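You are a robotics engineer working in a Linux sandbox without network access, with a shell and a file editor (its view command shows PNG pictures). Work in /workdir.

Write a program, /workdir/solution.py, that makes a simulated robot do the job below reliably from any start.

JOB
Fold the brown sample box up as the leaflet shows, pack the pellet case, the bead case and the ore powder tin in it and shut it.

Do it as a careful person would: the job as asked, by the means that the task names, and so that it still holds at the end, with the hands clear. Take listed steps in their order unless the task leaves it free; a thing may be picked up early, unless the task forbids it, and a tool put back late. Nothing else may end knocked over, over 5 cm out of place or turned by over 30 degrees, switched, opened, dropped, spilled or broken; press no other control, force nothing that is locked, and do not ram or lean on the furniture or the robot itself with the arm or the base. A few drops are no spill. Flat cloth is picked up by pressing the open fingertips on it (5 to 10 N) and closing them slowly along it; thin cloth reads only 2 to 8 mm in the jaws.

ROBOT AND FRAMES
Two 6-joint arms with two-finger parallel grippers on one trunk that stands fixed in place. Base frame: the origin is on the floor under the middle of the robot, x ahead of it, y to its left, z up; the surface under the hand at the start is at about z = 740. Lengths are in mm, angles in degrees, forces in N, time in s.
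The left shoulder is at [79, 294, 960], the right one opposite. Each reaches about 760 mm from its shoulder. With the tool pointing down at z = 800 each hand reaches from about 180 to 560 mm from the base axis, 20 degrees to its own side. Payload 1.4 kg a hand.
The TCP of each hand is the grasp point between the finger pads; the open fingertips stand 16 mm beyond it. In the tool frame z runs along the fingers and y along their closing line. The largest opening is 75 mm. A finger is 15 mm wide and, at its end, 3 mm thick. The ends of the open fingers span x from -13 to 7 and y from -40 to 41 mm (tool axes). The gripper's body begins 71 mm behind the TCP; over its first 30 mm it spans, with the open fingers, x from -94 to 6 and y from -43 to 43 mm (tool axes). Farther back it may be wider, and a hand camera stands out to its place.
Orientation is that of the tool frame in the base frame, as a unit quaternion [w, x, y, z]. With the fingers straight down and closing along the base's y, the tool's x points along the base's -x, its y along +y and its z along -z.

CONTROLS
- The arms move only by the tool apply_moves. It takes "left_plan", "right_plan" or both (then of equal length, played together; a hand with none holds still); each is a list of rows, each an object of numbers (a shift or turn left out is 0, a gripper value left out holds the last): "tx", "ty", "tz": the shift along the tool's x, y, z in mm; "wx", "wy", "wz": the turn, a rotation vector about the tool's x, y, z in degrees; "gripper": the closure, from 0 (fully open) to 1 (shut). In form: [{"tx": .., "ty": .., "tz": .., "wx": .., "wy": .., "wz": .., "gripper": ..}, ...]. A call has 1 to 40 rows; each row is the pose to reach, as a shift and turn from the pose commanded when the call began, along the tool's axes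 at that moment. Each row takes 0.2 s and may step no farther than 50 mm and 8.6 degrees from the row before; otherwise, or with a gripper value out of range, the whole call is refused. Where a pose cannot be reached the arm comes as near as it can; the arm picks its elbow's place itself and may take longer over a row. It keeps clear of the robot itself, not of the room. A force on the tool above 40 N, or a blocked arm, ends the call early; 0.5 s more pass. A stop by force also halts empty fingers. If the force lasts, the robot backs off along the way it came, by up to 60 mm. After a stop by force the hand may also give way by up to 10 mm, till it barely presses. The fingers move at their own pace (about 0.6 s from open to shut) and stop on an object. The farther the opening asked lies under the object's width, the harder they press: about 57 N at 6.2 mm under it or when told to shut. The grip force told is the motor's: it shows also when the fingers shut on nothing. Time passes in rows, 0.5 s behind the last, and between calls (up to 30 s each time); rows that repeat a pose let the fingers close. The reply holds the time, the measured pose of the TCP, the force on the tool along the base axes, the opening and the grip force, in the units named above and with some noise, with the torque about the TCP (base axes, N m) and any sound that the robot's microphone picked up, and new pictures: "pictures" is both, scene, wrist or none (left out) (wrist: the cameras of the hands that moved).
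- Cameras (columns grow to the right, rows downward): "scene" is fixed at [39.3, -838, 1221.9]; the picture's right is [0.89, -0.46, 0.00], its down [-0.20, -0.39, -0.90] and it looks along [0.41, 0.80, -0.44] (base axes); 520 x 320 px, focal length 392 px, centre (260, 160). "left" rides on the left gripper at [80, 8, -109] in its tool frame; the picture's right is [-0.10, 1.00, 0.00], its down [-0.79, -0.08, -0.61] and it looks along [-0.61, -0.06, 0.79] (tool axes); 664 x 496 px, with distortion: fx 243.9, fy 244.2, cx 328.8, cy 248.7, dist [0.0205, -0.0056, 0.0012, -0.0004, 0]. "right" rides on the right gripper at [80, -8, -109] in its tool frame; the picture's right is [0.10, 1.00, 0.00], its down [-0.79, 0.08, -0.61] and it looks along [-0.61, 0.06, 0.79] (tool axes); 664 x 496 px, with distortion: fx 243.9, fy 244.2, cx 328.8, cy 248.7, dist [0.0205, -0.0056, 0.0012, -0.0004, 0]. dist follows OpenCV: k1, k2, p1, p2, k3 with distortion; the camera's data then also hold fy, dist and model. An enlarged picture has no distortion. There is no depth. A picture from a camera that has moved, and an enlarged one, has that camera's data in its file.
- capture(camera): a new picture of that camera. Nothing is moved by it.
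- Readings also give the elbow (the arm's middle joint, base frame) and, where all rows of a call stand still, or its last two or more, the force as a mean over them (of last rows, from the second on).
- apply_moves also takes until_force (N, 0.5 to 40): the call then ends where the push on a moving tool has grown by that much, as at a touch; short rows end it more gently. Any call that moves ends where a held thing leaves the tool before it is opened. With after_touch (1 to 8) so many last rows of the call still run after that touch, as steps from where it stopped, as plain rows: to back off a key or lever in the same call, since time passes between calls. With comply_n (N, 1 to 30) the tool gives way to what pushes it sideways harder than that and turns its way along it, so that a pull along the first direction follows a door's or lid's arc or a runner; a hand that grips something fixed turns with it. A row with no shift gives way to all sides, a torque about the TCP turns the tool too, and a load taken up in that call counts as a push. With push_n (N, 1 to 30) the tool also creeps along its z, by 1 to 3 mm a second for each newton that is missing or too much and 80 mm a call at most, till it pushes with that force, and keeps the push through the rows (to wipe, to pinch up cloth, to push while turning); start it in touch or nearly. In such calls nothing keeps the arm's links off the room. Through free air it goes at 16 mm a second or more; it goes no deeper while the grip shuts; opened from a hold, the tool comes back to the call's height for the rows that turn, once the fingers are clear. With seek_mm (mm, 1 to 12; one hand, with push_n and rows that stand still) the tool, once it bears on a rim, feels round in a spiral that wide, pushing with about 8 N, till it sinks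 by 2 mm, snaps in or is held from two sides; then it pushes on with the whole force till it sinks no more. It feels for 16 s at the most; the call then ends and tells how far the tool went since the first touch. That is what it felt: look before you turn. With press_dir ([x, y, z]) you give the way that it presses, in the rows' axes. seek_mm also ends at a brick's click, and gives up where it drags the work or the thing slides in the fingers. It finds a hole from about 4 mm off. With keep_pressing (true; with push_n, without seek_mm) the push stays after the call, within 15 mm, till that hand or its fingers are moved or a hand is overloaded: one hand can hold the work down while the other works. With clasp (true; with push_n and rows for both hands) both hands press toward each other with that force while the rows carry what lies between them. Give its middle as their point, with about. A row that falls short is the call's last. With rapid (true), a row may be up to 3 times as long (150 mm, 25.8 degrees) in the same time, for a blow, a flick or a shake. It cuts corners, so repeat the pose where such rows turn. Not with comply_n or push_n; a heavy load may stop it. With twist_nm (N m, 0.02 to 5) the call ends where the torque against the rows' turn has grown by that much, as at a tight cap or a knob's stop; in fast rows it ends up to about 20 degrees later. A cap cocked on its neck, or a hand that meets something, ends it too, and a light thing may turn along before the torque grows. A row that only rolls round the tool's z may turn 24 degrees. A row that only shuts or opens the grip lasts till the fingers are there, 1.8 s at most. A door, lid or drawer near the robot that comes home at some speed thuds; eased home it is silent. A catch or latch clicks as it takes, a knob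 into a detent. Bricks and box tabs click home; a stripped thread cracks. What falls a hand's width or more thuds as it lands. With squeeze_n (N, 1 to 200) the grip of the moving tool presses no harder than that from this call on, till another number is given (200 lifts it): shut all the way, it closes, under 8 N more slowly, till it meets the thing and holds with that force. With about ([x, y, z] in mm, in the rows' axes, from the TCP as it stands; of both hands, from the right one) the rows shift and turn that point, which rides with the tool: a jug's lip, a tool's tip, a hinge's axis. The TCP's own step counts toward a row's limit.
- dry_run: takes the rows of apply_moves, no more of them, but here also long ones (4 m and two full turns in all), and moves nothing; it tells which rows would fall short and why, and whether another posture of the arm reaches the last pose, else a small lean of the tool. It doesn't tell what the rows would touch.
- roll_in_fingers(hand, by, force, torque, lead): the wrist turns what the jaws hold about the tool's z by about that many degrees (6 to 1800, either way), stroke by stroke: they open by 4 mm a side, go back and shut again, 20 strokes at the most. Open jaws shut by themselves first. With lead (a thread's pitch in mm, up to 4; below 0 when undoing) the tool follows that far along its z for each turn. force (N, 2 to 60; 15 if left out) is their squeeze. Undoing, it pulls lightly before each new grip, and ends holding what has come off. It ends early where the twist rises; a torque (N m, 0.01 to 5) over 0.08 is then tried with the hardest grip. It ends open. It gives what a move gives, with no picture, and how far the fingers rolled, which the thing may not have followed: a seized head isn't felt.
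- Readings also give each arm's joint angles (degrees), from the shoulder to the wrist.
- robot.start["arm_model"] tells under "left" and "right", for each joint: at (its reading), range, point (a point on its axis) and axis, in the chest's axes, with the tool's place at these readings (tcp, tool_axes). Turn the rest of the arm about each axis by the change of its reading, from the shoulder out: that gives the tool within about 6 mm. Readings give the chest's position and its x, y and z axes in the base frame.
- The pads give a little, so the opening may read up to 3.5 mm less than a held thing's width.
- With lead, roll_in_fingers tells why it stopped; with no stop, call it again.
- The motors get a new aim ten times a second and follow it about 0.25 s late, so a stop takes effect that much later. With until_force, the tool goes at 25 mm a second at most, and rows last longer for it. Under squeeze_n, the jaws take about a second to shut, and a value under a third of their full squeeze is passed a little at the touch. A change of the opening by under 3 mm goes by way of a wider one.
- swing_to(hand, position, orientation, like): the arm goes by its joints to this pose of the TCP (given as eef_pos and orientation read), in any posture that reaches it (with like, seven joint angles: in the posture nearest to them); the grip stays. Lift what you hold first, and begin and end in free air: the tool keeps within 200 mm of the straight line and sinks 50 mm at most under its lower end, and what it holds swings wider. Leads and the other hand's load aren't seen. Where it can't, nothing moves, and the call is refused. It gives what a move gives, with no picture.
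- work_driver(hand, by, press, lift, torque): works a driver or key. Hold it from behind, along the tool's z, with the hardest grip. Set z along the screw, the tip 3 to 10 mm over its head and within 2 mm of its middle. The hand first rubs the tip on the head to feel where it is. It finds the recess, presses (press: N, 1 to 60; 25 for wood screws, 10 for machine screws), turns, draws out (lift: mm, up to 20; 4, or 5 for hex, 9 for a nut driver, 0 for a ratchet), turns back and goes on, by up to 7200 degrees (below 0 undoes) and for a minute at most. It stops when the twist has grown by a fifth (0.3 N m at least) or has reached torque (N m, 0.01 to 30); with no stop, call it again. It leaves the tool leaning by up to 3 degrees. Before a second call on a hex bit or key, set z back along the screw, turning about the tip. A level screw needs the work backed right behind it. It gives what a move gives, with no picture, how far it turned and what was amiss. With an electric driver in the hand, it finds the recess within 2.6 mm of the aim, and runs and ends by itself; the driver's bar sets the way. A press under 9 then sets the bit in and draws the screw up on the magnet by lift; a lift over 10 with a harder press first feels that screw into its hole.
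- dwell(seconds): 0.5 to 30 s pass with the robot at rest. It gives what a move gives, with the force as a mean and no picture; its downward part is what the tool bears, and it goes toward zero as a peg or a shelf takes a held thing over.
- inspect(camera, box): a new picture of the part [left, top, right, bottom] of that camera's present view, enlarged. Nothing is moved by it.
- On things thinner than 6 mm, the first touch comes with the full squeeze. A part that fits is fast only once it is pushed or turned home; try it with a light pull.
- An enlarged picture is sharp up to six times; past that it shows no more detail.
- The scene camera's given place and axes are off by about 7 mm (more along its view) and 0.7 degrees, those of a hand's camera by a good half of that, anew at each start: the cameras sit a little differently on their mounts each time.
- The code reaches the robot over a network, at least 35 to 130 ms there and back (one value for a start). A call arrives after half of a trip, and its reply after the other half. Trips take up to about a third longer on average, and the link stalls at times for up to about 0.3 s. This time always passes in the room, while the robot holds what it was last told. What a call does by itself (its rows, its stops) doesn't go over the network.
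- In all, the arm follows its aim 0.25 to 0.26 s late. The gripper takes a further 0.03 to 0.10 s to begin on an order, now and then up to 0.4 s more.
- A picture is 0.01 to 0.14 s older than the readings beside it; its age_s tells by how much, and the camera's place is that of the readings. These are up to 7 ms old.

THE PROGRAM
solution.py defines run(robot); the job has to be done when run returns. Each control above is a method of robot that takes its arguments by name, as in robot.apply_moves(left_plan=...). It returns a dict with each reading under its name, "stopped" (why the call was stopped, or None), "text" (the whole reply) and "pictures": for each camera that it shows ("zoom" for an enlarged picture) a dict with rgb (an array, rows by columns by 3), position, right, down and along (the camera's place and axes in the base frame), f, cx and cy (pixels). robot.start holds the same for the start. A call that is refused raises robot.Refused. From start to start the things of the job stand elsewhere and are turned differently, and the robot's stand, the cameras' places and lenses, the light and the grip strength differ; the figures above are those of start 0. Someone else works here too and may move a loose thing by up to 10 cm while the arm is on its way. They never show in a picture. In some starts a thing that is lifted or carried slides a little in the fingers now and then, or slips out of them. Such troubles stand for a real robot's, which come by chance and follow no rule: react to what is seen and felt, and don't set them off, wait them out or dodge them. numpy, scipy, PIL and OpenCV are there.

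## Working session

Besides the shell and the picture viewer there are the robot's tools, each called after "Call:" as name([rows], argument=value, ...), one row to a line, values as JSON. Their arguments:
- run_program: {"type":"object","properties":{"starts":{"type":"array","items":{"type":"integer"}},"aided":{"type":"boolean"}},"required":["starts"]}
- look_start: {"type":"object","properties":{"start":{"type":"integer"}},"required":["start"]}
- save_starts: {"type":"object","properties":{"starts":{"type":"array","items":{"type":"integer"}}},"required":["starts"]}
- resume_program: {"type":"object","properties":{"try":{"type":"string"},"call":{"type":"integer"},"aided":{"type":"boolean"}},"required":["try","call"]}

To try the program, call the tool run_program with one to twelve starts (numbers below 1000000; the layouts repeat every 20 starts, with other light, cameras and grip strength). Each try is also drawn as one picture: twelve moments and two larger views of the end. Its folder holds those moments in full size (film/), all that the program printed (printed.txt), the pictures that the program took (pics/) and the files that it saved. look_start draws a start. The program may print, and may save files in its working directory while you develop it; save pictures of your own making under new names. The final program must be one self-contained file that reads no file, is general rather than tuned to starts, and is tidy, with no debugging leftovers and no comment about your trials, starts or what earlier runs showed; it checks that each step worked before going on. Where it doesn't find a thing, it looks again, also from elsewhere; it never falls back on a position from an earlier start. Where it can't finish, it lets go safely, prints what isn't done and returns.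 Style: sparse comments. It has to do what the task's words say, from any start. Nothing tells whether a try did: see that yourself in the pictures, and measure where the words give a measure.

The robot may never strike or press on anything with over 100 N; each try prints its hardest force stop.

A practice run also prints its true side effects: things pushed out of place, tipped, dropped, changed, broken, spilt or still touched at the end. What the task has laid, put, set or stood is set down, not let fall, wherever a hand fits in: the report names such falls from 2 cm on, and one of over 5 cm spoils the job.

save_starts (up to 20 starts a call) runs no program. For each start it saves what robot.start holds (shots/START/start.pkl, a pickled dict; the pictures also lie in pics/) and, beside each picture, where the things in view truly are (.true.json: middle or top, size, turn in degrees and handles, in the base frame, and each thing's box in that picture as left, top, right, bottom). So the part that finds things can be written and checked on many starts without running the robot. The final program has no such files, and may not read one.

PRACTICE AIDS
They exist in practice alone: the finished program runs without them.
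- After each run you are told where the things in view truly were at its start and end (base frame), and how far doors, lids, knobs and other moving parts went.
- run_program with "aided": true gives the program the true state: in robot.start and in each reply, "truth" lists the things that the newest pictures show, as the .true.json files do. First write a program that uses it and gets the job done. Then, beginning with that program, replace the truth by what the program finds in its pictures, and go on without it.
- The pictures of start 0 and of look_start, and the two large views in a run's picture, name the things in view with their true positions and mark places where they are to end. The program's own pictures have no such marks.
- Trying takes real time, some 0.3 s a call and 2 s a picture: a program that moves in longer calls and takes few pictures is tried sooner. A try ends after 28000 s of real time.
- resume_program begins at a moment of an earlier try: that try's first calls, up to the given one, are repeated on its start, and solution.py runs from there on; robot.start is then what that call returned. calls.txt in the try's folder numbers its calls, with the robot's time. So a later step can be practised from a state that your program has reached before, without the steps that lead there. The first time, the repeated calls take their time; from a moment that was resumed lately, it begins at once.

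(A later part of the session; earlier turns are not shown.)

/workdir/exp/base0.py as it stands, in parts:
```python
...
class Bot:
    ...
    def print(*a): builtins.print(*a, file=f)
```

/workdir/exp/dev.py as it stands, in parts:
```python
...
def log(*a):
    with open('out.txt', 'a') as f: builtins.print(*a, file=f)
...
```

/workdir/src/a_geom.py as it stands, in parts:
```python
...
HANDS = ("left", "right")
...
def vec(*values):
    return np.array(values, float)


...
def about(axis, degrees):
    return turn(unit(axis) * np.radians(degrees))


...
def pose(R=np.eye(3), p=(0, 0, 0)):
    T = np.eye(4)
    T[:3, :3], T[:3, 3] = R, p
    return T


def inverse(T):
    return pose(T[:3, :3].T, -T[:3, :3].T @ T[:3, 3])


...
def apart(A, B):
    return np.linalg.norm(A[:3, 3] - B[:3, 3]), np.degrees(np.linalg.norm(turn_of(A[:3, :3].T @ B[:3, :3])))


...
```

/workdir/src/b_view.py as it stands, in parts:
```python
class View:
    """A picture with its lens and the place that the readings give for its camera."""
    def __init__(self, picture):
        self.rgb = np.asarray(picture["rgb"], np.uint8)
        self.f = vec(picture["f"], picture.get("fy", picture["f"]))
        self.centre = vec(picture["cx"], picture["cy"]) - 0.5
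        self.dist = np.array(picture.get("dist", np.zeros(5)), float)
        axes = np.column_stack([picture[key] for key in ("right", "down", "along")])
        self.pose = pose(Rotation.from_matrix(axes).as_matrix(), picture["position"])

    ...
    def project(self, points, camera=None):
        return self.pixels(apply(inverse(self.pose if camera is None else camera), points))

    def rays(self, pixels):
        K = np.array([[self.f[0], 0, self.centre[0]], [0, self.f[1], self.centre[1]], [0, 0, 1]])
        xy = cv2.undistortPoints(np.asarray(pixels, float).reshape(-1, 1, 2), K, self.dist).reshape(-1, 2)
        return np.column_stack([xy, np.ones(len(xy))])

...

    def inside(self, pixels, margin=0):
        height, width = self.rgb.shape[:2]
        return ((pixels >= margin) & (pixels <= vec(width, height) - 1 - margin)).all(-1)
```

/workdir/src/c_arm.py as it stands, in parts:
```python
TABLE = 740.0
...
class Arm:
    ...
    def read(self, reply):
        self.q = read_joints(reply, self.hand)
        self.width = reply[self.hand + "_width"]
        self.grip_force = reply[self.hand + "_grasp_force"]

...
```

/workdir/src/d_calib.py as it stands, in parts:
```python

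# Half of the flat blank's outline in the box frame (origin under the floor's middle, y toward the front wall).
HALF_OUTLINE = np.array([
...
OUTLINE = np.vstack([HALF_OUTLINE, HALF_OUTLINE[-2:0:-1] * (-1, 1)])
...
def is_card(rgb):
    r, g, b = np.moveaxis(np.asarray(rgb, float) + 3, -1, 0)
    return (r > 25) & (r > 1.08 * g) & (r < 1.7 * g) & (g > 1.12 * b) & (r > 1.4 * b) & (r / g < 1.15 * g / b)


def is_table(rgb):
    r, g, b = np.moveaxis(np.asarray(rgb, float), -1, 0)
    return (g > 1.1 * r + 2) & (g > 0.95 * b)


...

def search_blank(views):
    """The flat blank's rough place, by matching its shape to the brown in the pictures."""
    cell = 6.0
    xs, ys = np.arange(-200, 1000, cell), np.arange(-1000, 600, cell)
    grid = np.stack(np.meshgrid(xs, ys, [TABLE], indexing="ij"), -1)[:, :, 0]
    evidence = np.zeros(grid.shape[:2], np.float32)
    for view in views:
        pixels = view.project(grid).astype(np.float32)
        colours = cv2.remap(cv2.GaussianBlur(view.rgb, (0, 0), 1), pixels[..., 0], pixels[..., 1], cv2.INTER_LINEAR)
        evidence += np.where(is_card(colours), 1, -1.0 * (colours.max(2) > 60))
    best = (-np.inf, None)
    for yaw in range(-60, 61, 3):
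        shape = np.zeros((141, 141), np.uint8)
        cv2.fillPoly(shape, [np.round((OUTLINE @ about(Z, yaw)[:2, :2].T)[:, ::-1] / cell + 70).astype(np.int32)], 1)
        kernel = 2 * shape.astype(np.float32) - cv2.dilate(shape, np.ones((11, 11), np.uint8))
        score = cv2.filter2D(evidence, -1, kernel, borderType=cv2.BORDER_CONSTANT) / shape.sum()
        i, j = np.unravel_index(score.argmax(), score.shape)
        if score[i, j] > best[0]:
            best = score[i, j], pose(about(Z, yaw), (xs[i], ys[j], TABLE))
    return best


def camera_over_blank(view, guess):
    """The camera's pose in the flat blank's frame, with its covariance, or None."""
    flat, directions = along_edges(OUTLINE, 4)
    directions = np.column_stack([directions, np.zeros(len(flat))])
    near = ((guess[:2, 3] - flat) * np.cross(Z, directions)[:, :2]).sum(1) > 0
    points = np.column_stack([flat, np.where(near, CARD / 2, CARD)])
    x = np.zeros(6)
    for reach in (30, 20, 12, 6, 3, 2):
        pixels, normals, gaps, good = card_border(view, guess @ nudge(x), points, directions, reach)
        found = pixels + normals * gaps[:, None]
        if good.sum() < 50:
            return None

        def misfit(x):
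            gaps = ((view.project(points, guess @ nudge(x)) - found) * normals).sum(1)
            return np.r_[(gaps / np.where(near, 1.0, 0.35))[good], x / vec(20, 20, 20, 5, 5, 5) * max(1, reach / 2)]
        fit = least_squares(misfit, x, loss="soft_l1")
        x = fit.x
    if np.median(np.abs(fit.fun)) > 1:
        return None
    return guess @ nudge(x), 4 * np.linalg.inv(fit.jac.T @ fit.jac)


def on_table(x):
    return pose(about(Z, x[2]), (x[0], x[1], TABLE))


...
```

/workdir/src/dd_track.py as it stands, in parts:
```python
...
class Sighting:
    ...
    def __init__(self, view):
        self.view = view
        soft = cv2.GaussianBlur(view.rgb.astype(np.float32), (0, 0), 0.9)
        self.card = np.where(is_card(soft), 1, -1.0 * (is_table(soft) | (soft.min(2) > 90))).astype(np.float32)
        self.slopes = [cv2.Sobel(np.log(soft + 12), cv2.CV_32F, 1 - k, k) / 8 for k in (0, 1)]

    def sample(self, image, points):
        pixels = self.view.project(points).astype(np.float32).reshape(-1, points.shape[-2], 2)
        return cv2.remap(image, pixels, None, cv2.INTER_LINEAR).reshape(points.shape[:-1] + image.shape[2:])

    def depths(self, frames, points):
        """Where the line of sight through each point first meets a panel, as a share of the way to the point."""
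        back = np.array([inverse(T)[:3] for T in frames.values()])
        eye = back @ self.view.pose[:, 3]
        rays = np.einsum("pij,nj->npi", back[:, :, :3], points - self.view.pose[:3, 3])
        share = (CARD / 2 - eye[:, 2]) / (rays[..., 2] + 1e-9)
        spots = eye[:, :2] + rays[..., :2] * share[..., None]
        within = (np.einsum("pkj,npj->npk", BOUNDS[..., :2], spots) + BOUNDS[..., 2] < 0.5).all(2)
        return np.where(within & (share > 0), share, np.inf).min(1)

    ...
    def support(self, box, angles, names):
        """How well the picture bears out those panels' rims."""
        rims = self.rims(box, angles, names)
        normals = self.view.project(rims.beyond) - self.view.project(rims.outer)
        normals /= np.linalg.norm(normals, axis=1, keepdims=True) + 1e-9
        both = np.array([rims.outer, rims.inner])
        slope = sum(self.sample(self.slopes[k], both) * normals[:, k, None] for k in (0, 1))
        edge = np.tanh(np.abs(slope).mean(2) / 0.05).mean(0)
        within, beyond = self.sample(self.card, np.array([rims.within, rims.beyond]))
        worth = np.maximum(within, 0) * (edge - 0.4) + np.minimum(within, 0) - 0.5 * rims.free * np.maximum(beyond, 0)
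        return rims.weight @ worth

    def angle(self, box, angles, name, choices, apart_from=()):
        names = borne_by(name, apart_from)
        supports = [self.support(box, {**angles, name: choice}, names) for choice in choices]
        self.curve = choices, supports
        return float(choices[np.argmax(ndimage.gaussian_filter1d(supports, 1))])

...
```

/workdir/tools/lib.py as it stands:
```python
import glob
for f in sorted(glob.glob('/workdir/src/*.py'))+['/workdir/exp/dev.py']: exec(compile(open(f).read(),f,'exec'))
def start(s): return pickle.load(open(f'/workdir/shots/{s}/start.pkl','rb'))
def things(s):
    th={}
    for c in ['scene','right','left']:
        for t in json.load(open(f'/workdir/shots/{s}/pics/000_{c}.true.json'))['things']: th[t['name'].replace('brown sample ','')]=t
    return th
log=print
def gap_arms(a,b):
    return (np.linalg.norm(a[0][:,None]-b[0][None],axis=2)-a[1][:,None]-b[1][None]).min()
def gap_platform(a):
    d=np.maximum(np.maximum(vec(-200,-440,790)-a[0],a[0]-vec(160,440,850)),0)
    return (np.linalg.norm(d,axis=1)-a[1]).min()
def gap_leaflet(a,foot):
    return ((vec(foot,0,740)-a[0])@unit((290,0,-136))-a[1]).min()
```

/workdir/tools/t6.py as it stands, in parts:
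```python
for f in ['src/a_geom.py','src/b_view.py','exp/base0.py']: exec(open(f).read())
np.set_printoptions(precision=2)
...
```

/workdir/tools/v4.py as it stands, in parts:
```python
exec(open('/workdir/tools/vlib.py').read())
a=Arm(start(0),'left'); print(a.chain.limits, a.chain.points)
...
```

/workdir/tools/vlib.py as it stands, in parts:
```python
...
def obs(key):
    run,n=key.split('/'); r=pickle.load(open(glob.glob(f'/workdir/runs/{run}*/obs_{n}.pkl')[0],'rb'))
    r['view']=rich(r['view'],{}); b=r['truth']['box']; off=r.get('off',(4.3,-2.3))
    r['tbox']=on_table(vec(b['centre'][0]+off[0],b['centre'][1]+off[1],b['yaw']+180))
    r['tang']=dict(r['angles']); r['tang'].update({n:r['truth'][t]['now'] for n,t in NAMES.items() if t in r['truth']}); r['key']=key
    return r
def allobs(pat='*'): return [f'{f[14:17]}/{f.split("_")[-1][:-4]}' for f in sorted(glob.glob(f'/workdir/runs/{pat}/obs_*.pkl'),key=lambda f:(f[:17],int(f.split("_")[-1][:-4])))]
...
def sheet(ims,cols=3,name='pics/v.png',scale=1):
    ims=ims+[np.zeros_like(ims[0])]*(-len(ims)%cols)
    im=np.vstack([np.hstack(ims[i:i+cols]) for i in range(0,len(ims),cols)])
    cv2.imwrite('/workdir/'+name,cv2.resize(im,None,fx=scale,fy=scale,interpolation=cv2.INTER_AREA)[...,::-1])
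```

View /workdir/pics/v.png

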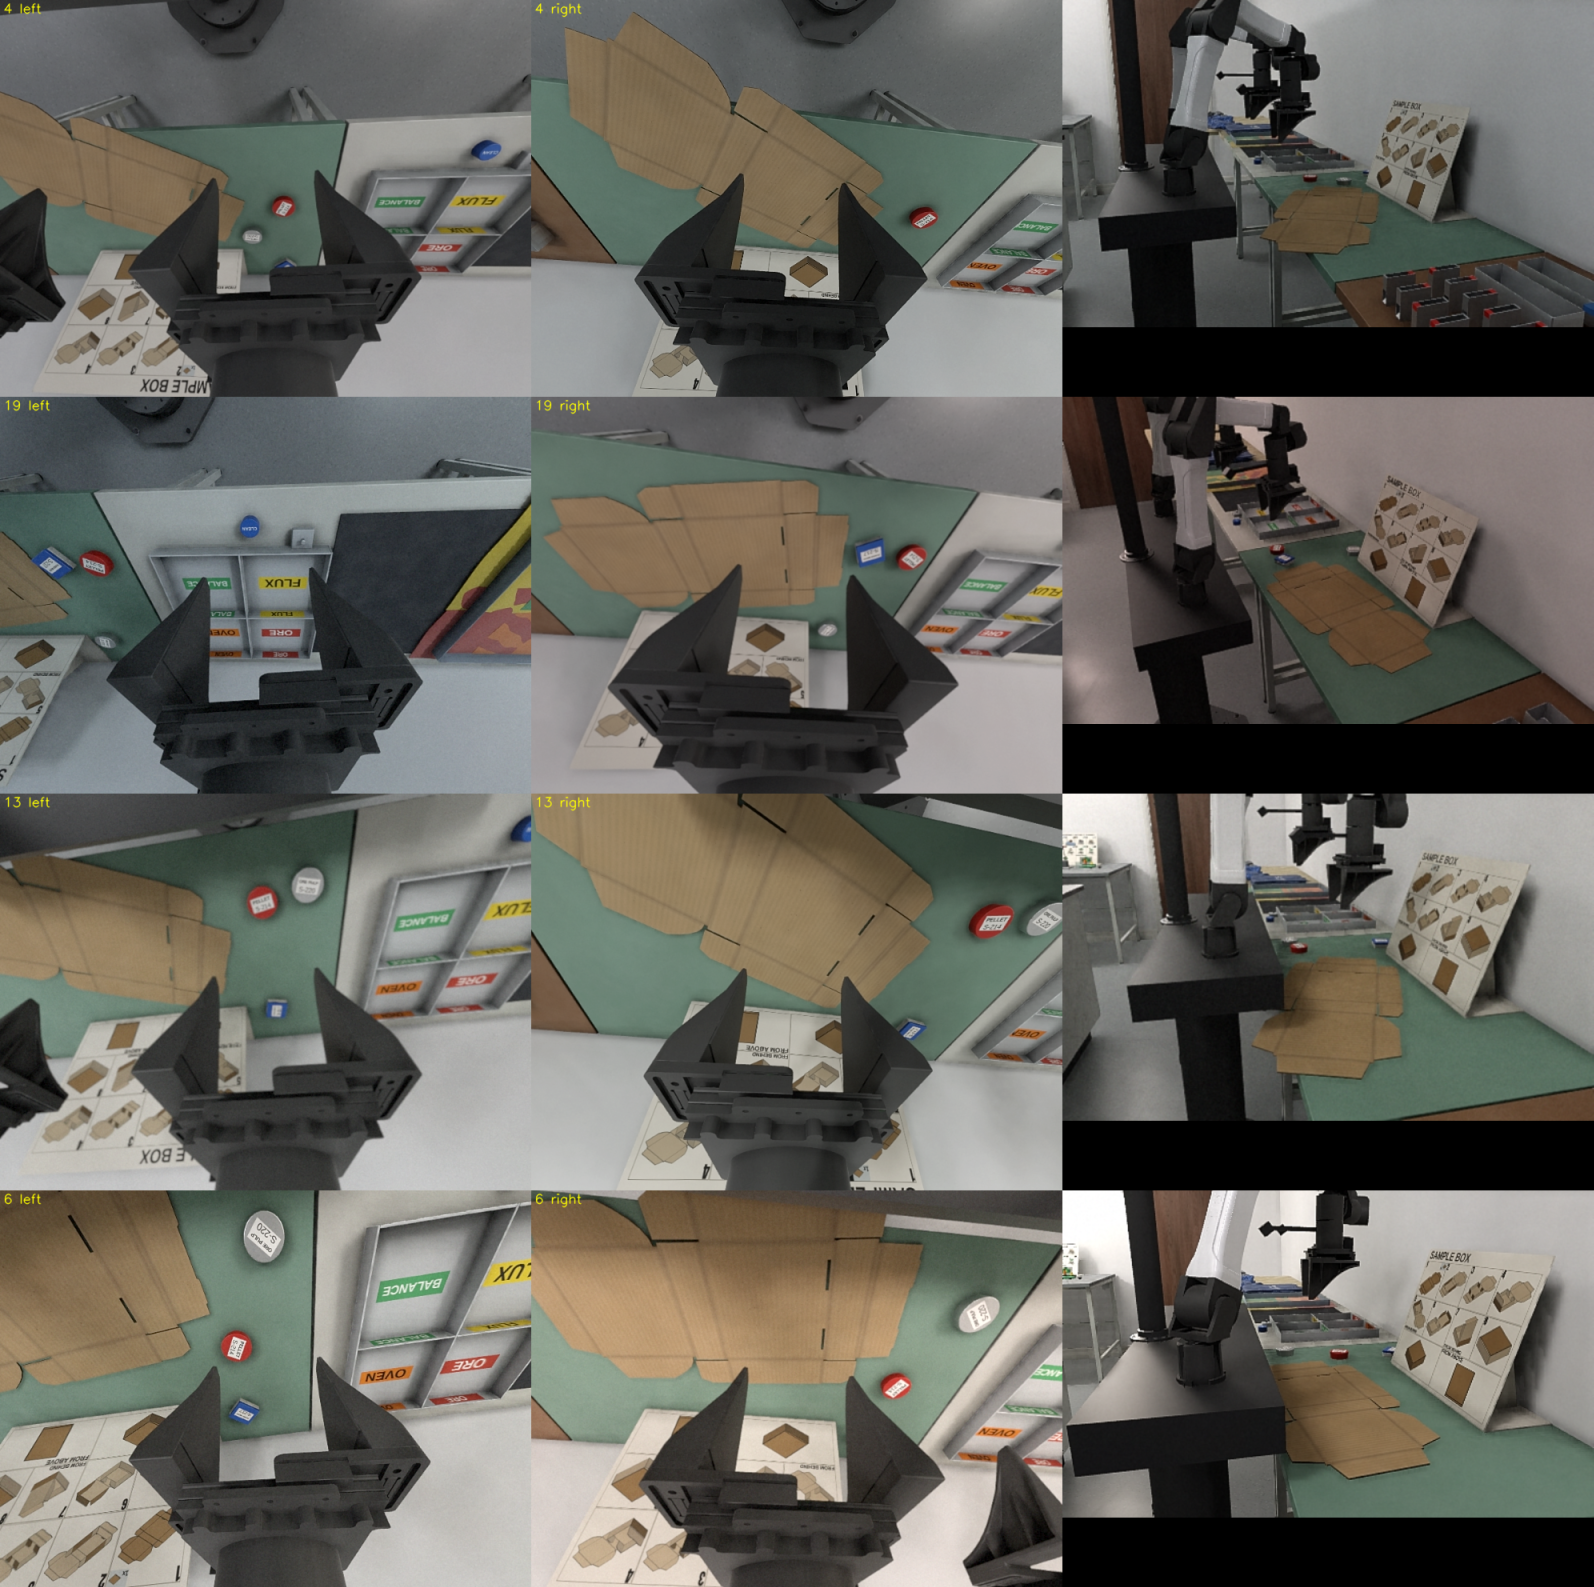

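```bash
cd /workdir && python3 - <<'E'
s=open('src/d_calib.py').read()
i=s.index('def search_blank'); j=s.index('def camera_over_blank')
s=s[:i]+'''def from_above(view, height=TABLE):
    """The picture's colours at the points of GRID; black where it doesn't show them."""
    return view.sample(view.soft, GRID + (0, 0, height - TABLE))


def best_match(evidence, outline, yaws):
    """Score and pose at which an outline covers most evidence, with least just around it."""
    best = (-np.inf, None)
    for yaw in yaws:
        shape = np.zeros((171, 171), np.uint8)
        cv2.fillPoly(shape, [np.round((outline @ about(Z, yaw)[:2, :2].T)[:, ::-1] / CELL + 85).astype(np.int32)], 1)
        kernel = 2 * shape.astype(np.float32) - cv2.dilate(shape, np.ones((11, 11), np.uint8))
        score = cv2.filter2D(np.float32(evidence), -1, kernel, borderType=cv2.BORDER_CONSTANT) / shape.sum()
        cell = np.unravel_index(score.argmax(), score.shape)
        if score[cell] > best[0]:
            best = score[cell], pose(about(Z, yaw), GRID[cell])
    return best


def search_blank(views):
    """The flat blank's rough place."""
    evidence = sum(np.where(is_card(colours), 1, -1.0 * (colours.max(2) > 60)) for colours in map(from_above, views))
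    return best_match(evidence, OUTLINE, range(-60, 61, 3))[1]


'''+s[j:]
s=s.replace("# Half of the flat","CELL = 5.0\nGRID = np.stack(np.meshgrid(np.arange(0, 900, CELL), np.arange(-850, 500, CELL), [TABLE], indexing=\"ij\"), -1)[:, :, 0]\n# Half of the flat")
open('src/d_calib.py','w').write(s)
s=open('src/b_view.py').read()
i=s.index('    def rays'); j=s.index('    def inside')
s=s[:i]+'''    def sample(self, image, points):
        pixels = self.project(points).astype(np.float32).reshape(-1, points.shape[-2], 2)
        return cv2.remap(image, pixels, None, cv2.INTER_LINEAR).reshape(points.shape[:-1] + image.shape[2:])

'''+s[j:]
s=s.replace('''        self.f = vec''','''        self.soft = cv2.GaussianBlur(np.float32(self.rgb), (0, 0), 0.9)
        self.f = vec''')
open('src/b_view.py','w').write(s)
s=open('src/dd_track.py').read()
i=s.index('    def sample'); j=s.index('    def depths')
s=s[:i]+s[j:]
s=s.replace("self.sample(","self.view.sample(").replace("        self.view = view\n        soft = cv2.GaussianBlur(view.rgb.astype(np.float32), (0, 0), 0.9)\n","        self.view, soft = view, view.soft\n")
open('src/dd_track.py','w').write(s)
s=open('tools/vlib.py').read()
s=s.replace("b=r['truth']['box'];","r['view'].soft=cv2.GaussianBlur(np.float32(r['view'].rgb),(0,0),0.9); b=r['truth']['box'];")
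open('tools/vlib.py','w').write(s)
E
cat > src/de_table.py <<'E'


CASE_HEIGHT = 18.0
LEAFLET_WIDTH = 420.0


def is_red(rgb):
    return rgb[..., 0] > 1.9 * rgb[..., 1:].max(-1) + 4


def is_blue(rgb):
    return (rgb[..., 2] > 1.7 * rgb[..., 0] + 4) & (rgb[..., 2] > 1.25 * rgb[..., 1])


def is_pale(rgb):
    return (rgb.max(-1) < 1.45 * rgb.min(-1)) & (rgb[..., 1] < 0.55 * (rgb[..., 0] + rgb[..., 2])) & (rgb[..., 1] > 40)


# For each case: its colour, half its width, and whether it is square.
CASES = {"bead case": (is_blue, 24.5, True), "pellet case": (is_red, 25.5, False), "ore powder tin": (is_pale, 25.5, False)}


def case_probes(name, view, places, margin):
    """For each place (x, y, yaw), points that far outside the case's outline as the camera sees it."""
    _, half, square = CASES[name]
    rim = np.exp(1j * np.radians(np.arange(5, 360, 10)))
    normals = 1j ** np.round(np.angle(rim) / (np.pi / 2)) if square else rim
    rim = normals * (half + margin + 1j * half * np.angle(rim / normals))
    turns = np.exp(1j * np.radians(places[:, 2:]))
    flat = places[:, :1] + 1j * places[:, 1:2] + turns * rim
    facing = ((complex(*view.pose[:2, 3]) - flat) / (turns * normals)).real > 0
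    return np.stack([flat.real, flat.imag, np.where(facing, 0, CASE_HEIGHT)], -1)


def find_case(name, view, level=TABLE):
    """A score up to 1, and the place (x, y, yaw) where the picture best shows the case."""
    own, ground = np.float32(CASES[name][0](view.soft)), np.float32(is_table(view.soft) | is_card(view.soft))
    ground *= 1 - own

    def share(image, places, margin):
        return view.sample(image, case_probes(name, view, places, margin) + level * Z).mean(1)
    places = GRID[ndimage.uniform_filter(view.sample(own, GRID + CASE_HEIGHT * Z), 11) > 0.15] * (1, 1, 0)
    places = places[(np.linalg.norm(places[:, :2] - view.pose[:2, 3], axis=1) < 480)]
    if not len(places):
        return 0.0, None
    place = places[(share(own, places, -4) * share(ground, places, 8) - share(ground, places, -14)).argmax()]
    for step, yaws in ((2.0, np.arange(-45, 45, 6)), (0.6, np.arange(-6, 7, 1.5))):
        shifts = step * np.arange(-5, 6)
        places = place + np.stack(np.meshgrid(shifts, shifts, yaws if CASES[name][2] else 0), -1).reshape(-1, 3)
        place = places[sum(share(own, places, -margin) - share(own, places, margin) for margin in (1, 2, 4)).argmax()]
    return float(share(own, place[None], -4)[0] * share(ground, place[None], 6)[0] - share(ground, place[None], -14)[0]), place


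def bare_table(views):
    """The cells of GRID where some picture shows the work table's top."""
    labels = ndimage.label(ndimage.binary_opening(np.any([is_table(from_above(view)) for view in views], axis=0), iterations=2))[0]
    return (np.bincount(labels.ravel())[labels] > 600) & (labels > 0)


def find_leaflet(views):
    """A score, and the middle of the leaflet's foot, with x pointing behind it."""
    colours = np.array([from_above(view) for view in views])
    table, pale = is_table(colours), is_pale(colours) & (colours[..., 1] > 70)
    table &= ~pale
    evidence = np.where(table.any(0), -1, pale.any(0) * 1.0)
    return evidence
E
cat > tools/v5.py <<'E'
exec(open('/workdir/tools/vlib.py').read())
ims=[]
for s in range(20):
    th=things(s); st=start(s); b=th['box']; TB=on_table(vec(*b['centre'][:2],b['yaw']+180))
    V={n:View(p) for n,p in st['pictures'].items()}; B=search_blank(V.values()); out=[]; good=[]
    for h in HANDS:
        v=V[h]; r=camera_over_blank(v,inverse(B)@v.pose); tag='a'
        if not r: r=camera_over_blank(v,inverse(search_blank([v]))@v.pose); tag='b'
        if not r: out.append(f'{h[0]} FAIL'); continue
        d=apart(v.pose,TB@r[0]); v.pose=TB@r[0]; good.append(v); out.append(f'| {h[0]}{tag} {d[0]:.0f}/{d[1]:.0f}')
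        for n in CASES:
            t0=time.time(); sc,p=find_case(n,v); e=p-vec(*th[n]['centre'][:2],th[n]['yaw']) if p is not None else np.zeros(3)
            out.append(f'{n[0]} {sc:.2f} {np.hypot(*e[:2]):.0f}'+(f'/{(e[2]+45)%90-45:.0f}' if n[0]=='b' else ''))
    L=[t for k,t in th.items() if 'leaflet' in k][0]
    print(s,*out,L['centre'],L['yaw'])
    ev=find_leaflet(good) if good else np.zeros(GRID.shape[:2]); ims.append(np.uint8(np.dstack([ev>0,ev<0,ev>0])*200)[::-1,::-1])
sheet(ims,5)
E
python3 tools/v5.py
```

```text
Traceback (most recent call last):
  File "/workdir/tools/v5.py", line 14, in <module>
    L=[t for k,t in th.items() if 'leaflet' in k][0]
      ~~~~~~~~~~~~~~~~~~~~~~~~~~~~~~~~~~~~~~~~~~~^^^
IndexError: list index out of range
```

View /workdir/pics/v.png

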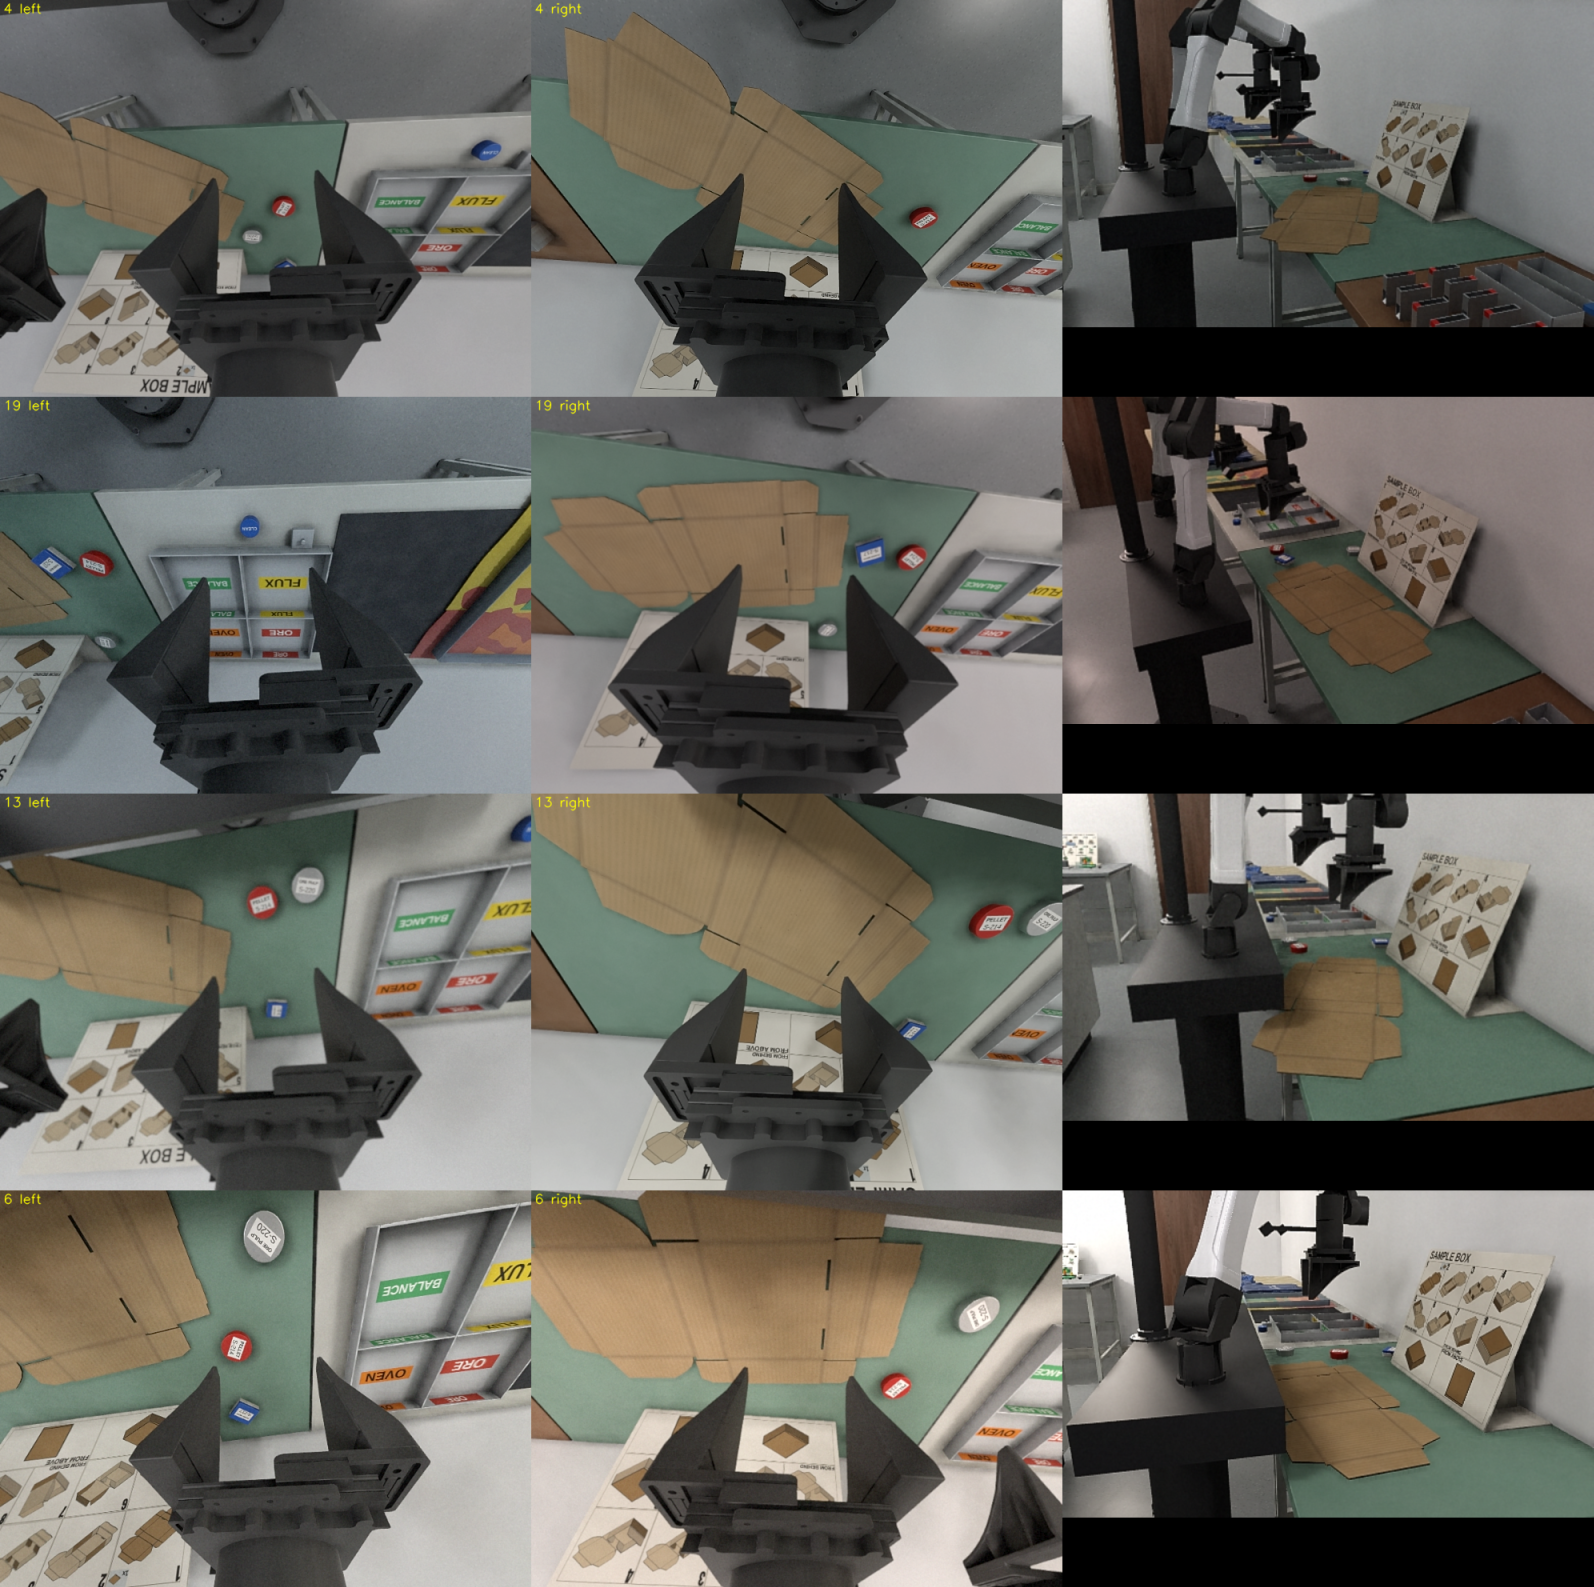

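```bash
cd /workdir && sed -i "s/^    L=\[t.*$//; s/,L\['centre'\],L\['yaw'\])/)/" tools/v5.py && python3 tools/v5.py; python3 -c "
exec(open('/workdir/tools/lib.py').read())
for k,t in things(0).items():
    if 'box' not in k: print(k,t.get('centre'),t.get('size'),end='; ')
"
```

```text
0 | la 6/3 b 0.31 13/1 p 0.99 3 o 0.34 3 | ra 7/1 b -0.11 17/-5 p 0.64 5 o 0.38 241
1 | la 5/2 b 0.91 4/2 p 1.00 2 o 0.82 4 | ra 8/3 b 0.53 4/-4 p 0.76 1 o 0.54 2
2 | la 10/2 b 0.00 471/39 p 0.76 4 o 0.44 364 | ra 8/2 b 0.10 8/0 p 0.71 2 o 0.35 199
3 | lb 26/10 b 0.67 8/0 p 0.32 3 o 0.51 3 | ra 7/1 b 0.75 3/0 p 0.35 3 o 0.43 314
4 | la 3/3 b 0.00 0/0 p 0.60 7 o 0.37 2 | ra 8/2 b 0.00 0/0 p 0.57 5 o 0.42 217
5 | la 8/1 b 0.34 4/-1 p 0.84 3 o 0.49 111 | ra 17/5 b 0.00 0/0 p 0.49 4 o 0.39 224
6 | la 6/3 b 0.37 13/0 p 1.00 3 o 1.00 3 | ra 9/2 b 0.00 0/0 p 0.70 4 o 0.54 3
7 | la 18/5 b 0.26 9/-2 p 0.70 2 o 0.58 1 | ra 18/5 b 0.24 11/2 p 0.18 2 o 0.44 211
8 | la 4/3 b 0.00 353/-6 p 0.30 3 o 0.45 267 | ra 7/5 b 0.00 0/0 p 0.19 3 o 0.36 624
9 | la 9/3 b 0.94 7/0 p 0.80 5 o 0.56 2 | ra 13/6 b 0.26 13/-2 p 0.52 5 o 0.42 243
10 | la 10/2 b 0.52 10/-1 p 0.38 5 o 0.44 325 | ra 10/2 b 0.10 16/-2 p 0.30 5 o 0.40 233
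11 | la 10/2 b 0.68 10/-2 p 0.62 6 o 0.78 3 | ra 11/4 b 0.25 15/-3 p 0.25 5 o 0.40 12
12 | la 16/3 b 0.91 3/6 p 1.00 2 o 0.58 3 | ra 6/2 b 0.36 9/2 p 1.00 1 o 0.41 220
13 | la 8/2 b 0.49 10/-1 p 0.90 3 o 1.00 3 | ra 10/4 b 0.14 7/2 p 0.90 1 o 0.37 421
14 | la 10/1 b 0.57 3/12 p -0.05 312 o 0.46 285 | ra 11/3 b 0.24 11/-0 p 0.00 0 o 0.40 2
15 | la 20/4 b 0.30 13/0 p -0.00 177 o 0.50 308 | ra 13/6 b 0.14 12/-2 p 0.00 0 o 0.48 1
16 | la 15/4 b 0.52 3/0 p 0.56 1 o 1.00 3 | ra 9/3 b 0.29 10/2 p 0.26 1 o 0.59 3
17 l FAIL | ra 12/4 b 0.27 4/0 p 0.90 2 o 0.40 241
18 | la 7/3 b 0.46 11/-2 p 0.94 2 o 0.45 4 | ra 11/4 b 0.28 12/0 p 0.87 2 o 0.31 124
19 | la 15/5 b 0.55 1/-3 p 0.74 3 o 0.41 367 | ra 17/5 b 0.57 8/2 p 0.62 3 o 0.55 2
pellet case [370.0, 231.0, 749.0] [51.0, 51.0, 18.0]; bead case [542.0, 243.0, 749.0] [49.0, 49.0, 18.0]; ore powder tin [607.0, 152.0, 749.0] [51.0, 51.0, 18.0]; 
```

View /workdir/pics/v.png

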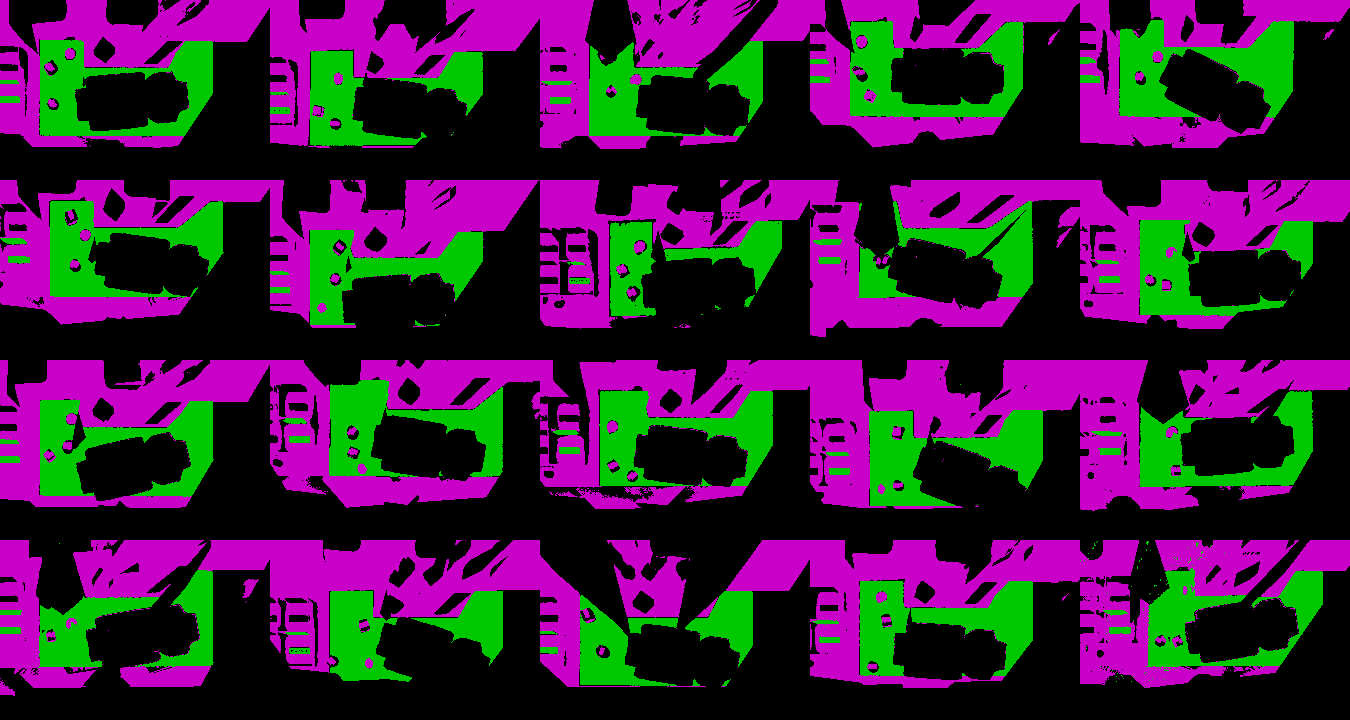

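```bash
cd /workdir && python3 - <<'E'
exec(open('/workdir/tools/vlib.py').read())
ims=[]
for n in CASES:
  for s in (1,6,7,9,11,12,13,16,18,19):
    st=start(s); t=[t for t in json.load(open(f'shots/{s}/pics/000_left.true.json'))['things'] if t['name']==n]
    b=[v for k,v in t[0].items() if 'box' in k][0] if t else [100,100,100,100]
    c=np.clip([(b[0]+b[2])//2,(b[1]+b[3])//2],35,(628,460)).astype(int); im=np.uint8(st['pictures']['left']['rgb'])[c[1]-35:c[1]+35,c[0]-35:c[0]+35]
    so=cv2.GaussianBlur(np.float32(im),(0,0),0.9); m=np.uint8(np.dstack([CASES[n][0](so),is_table(so),is_card(so)])*200)
    ims.append(np.vstack([cv2.resize(im,(140,140)),cv2.resize(m,(140,140),interpolation=0)]))
sheet(ims,10)
E
```

```text
(no output)
```

View /workdir/pics/v.png

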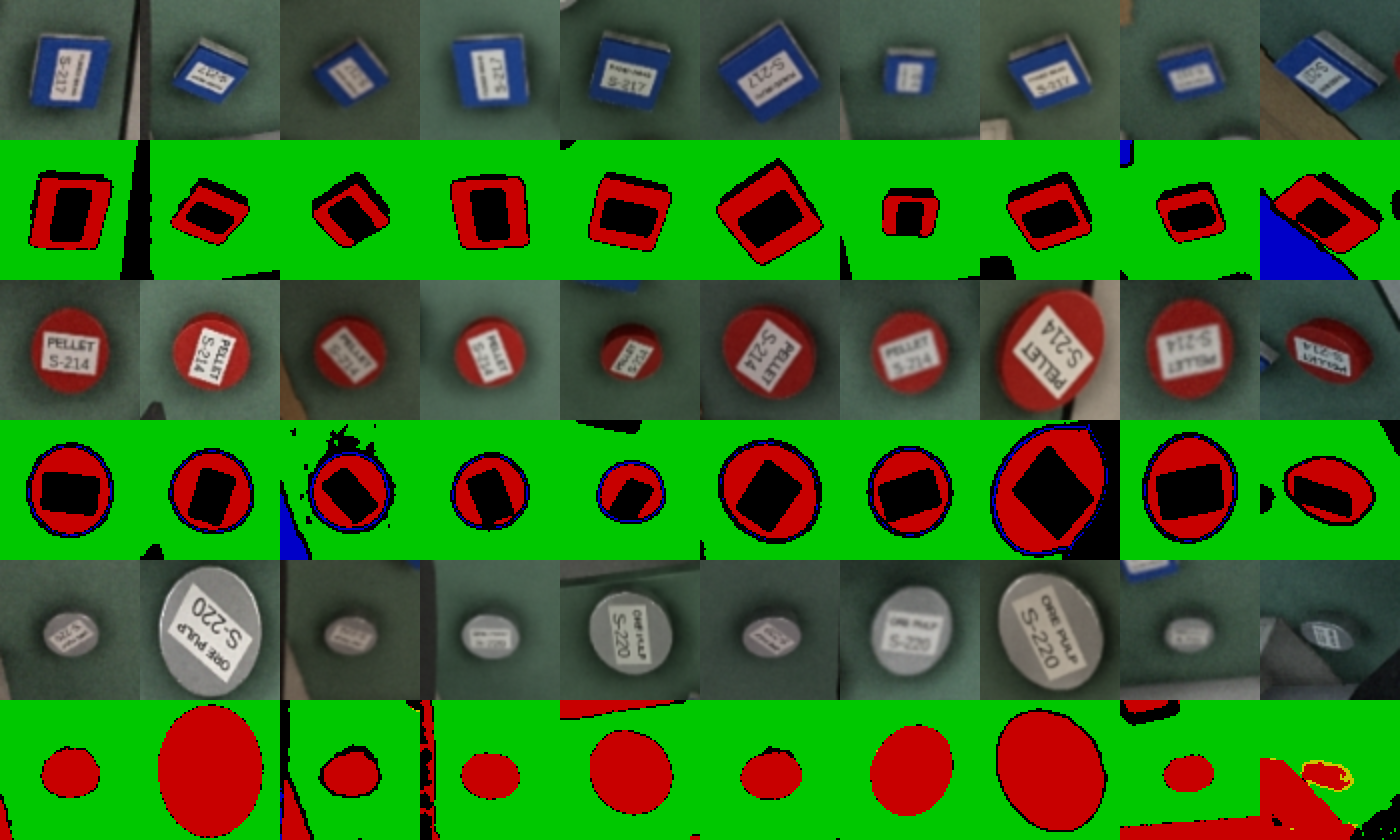

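```bash
cd /workdir && python3 - <<'E'
exec(open('/workdir/tools/vlib.py').read())
np.set_printoptions(precision=3)
R=[]
for s in range(20):
  for h in HANDS:
    v=View(start(s)['pictures'][h]); so=v.soft
    t=is_table(so); t=ndimage.binary_erosion(t,iterations=4); c=ndimage.binary_erosion(is_card(so),iterations=4)
    if c.sum()<300: continue
    R.append([so[400:490,260:400].mean((0,1)),np.median(so[t],0),np.median(so[c],0)])
R=np.array(R); L=np.log(R); C=L[...,[0,2]]-L[...,1:2]
for k,n in enumerate(('hand','table','card')):
    print(n,'G',R[:,k,1].min(),np.median(R[:,k],0),R[:,k,1].max(),'chroma',C[:,k].mean(0),C[:,k].std(0),'by hand',(C[:,k]-C[:,0]).std(0),'by table',(C[:,k]-C[:,1]).std(0), (L[:,k,1]-L[:,1,1]).std())
E
```

```text
hand G 17.161097 [29.97  28.746 27.139] 45.55882 chroma [ 0.029 -0.057] [0.052 0.049] by hand [0. 0.] by table [0.019 0.017] 0.23344502
table G 64.26328 [75.247 95.803 80.958] 138.62254 chroma [-0.231 -0.174] [0.043 0.039] by hand [0.019 0.017] by table [0. 0.] 0.0
card G 64.19318 [117.39   93.241  63.176] 143.05327 chroma [ 0.226 -0.4  ] [0.04 0.05] by hand [0.02  0.034] by table [0.022 0.031] 0.10874077
```

```bash
cd /workdir && python3 - <<'E'
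exec(open('/workdir/tools/vlib.py').read())
np.set_printoptions(precision=3)
for hh in HANDS:
  R=[]
  for k in allobs():
    r=obs(k)
    if r['hand']!=hh: continue
    so=r['view'].soft
    t=is_table(so); t=ndimage.binary_erosion(t,iterations=4); c=ndimage.binary_erosion(is_card(so),iterations=4)
    if c.sum()<300 or t.sum()<300: continue
    R.append([so[400:490,260:400].mean((0,1)),np.median(so[t],0),np.median(so[c],0)])
  R=np.array(R); L=np.log(R); C=L[...,[0,2]]-L[...,1:2]
  for k,n in enumerate(('hand','table','card')):
    print(hh,n,'G',R[:,k,1].min(),np.median(R[:,k],0),R[:,k,1].max(),'chroma',C[:,k].mean(0),C[:,k].std(0),'by hand',(C[:,k]-C[:,0]).std(0))
E
```

```text
left hand G 14.922333 [21.94  21.671 21.004] 37.759716 chroma [ 0.014 -0.032] [0.006 0.005] by hand [0. 0.]
left table G 61.626408 [64.19  81.711 69.601] 116.16359 chroma [-0.239 -0.164] [0.018 0.012] by hand [0.019 0.013]
left card G 42.510807 [80.5   61.862 39.491] 82.41368 chroma [ 0.265 -0.46 ] [0.021 0.038] by hand [0.023 0.039]
right hand G 18.72425 [28.999 28.572 27.827] 41.26101 chroma [ 0.011 -0.031] [0.006 0.008] by hand [0. 0.]
right table G 56.835148 [65.238 83.903 70.914] 130.52945 chroma [-0.247 -0.162] [0.015 0.014] by hand [0.016 0.017]
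right card G 59.290894 [110.697  89.147  61.141] 110.20296 chroma [ 0.222 -0.381] [0.022 0.022] by hand [0.026 0.021]
```

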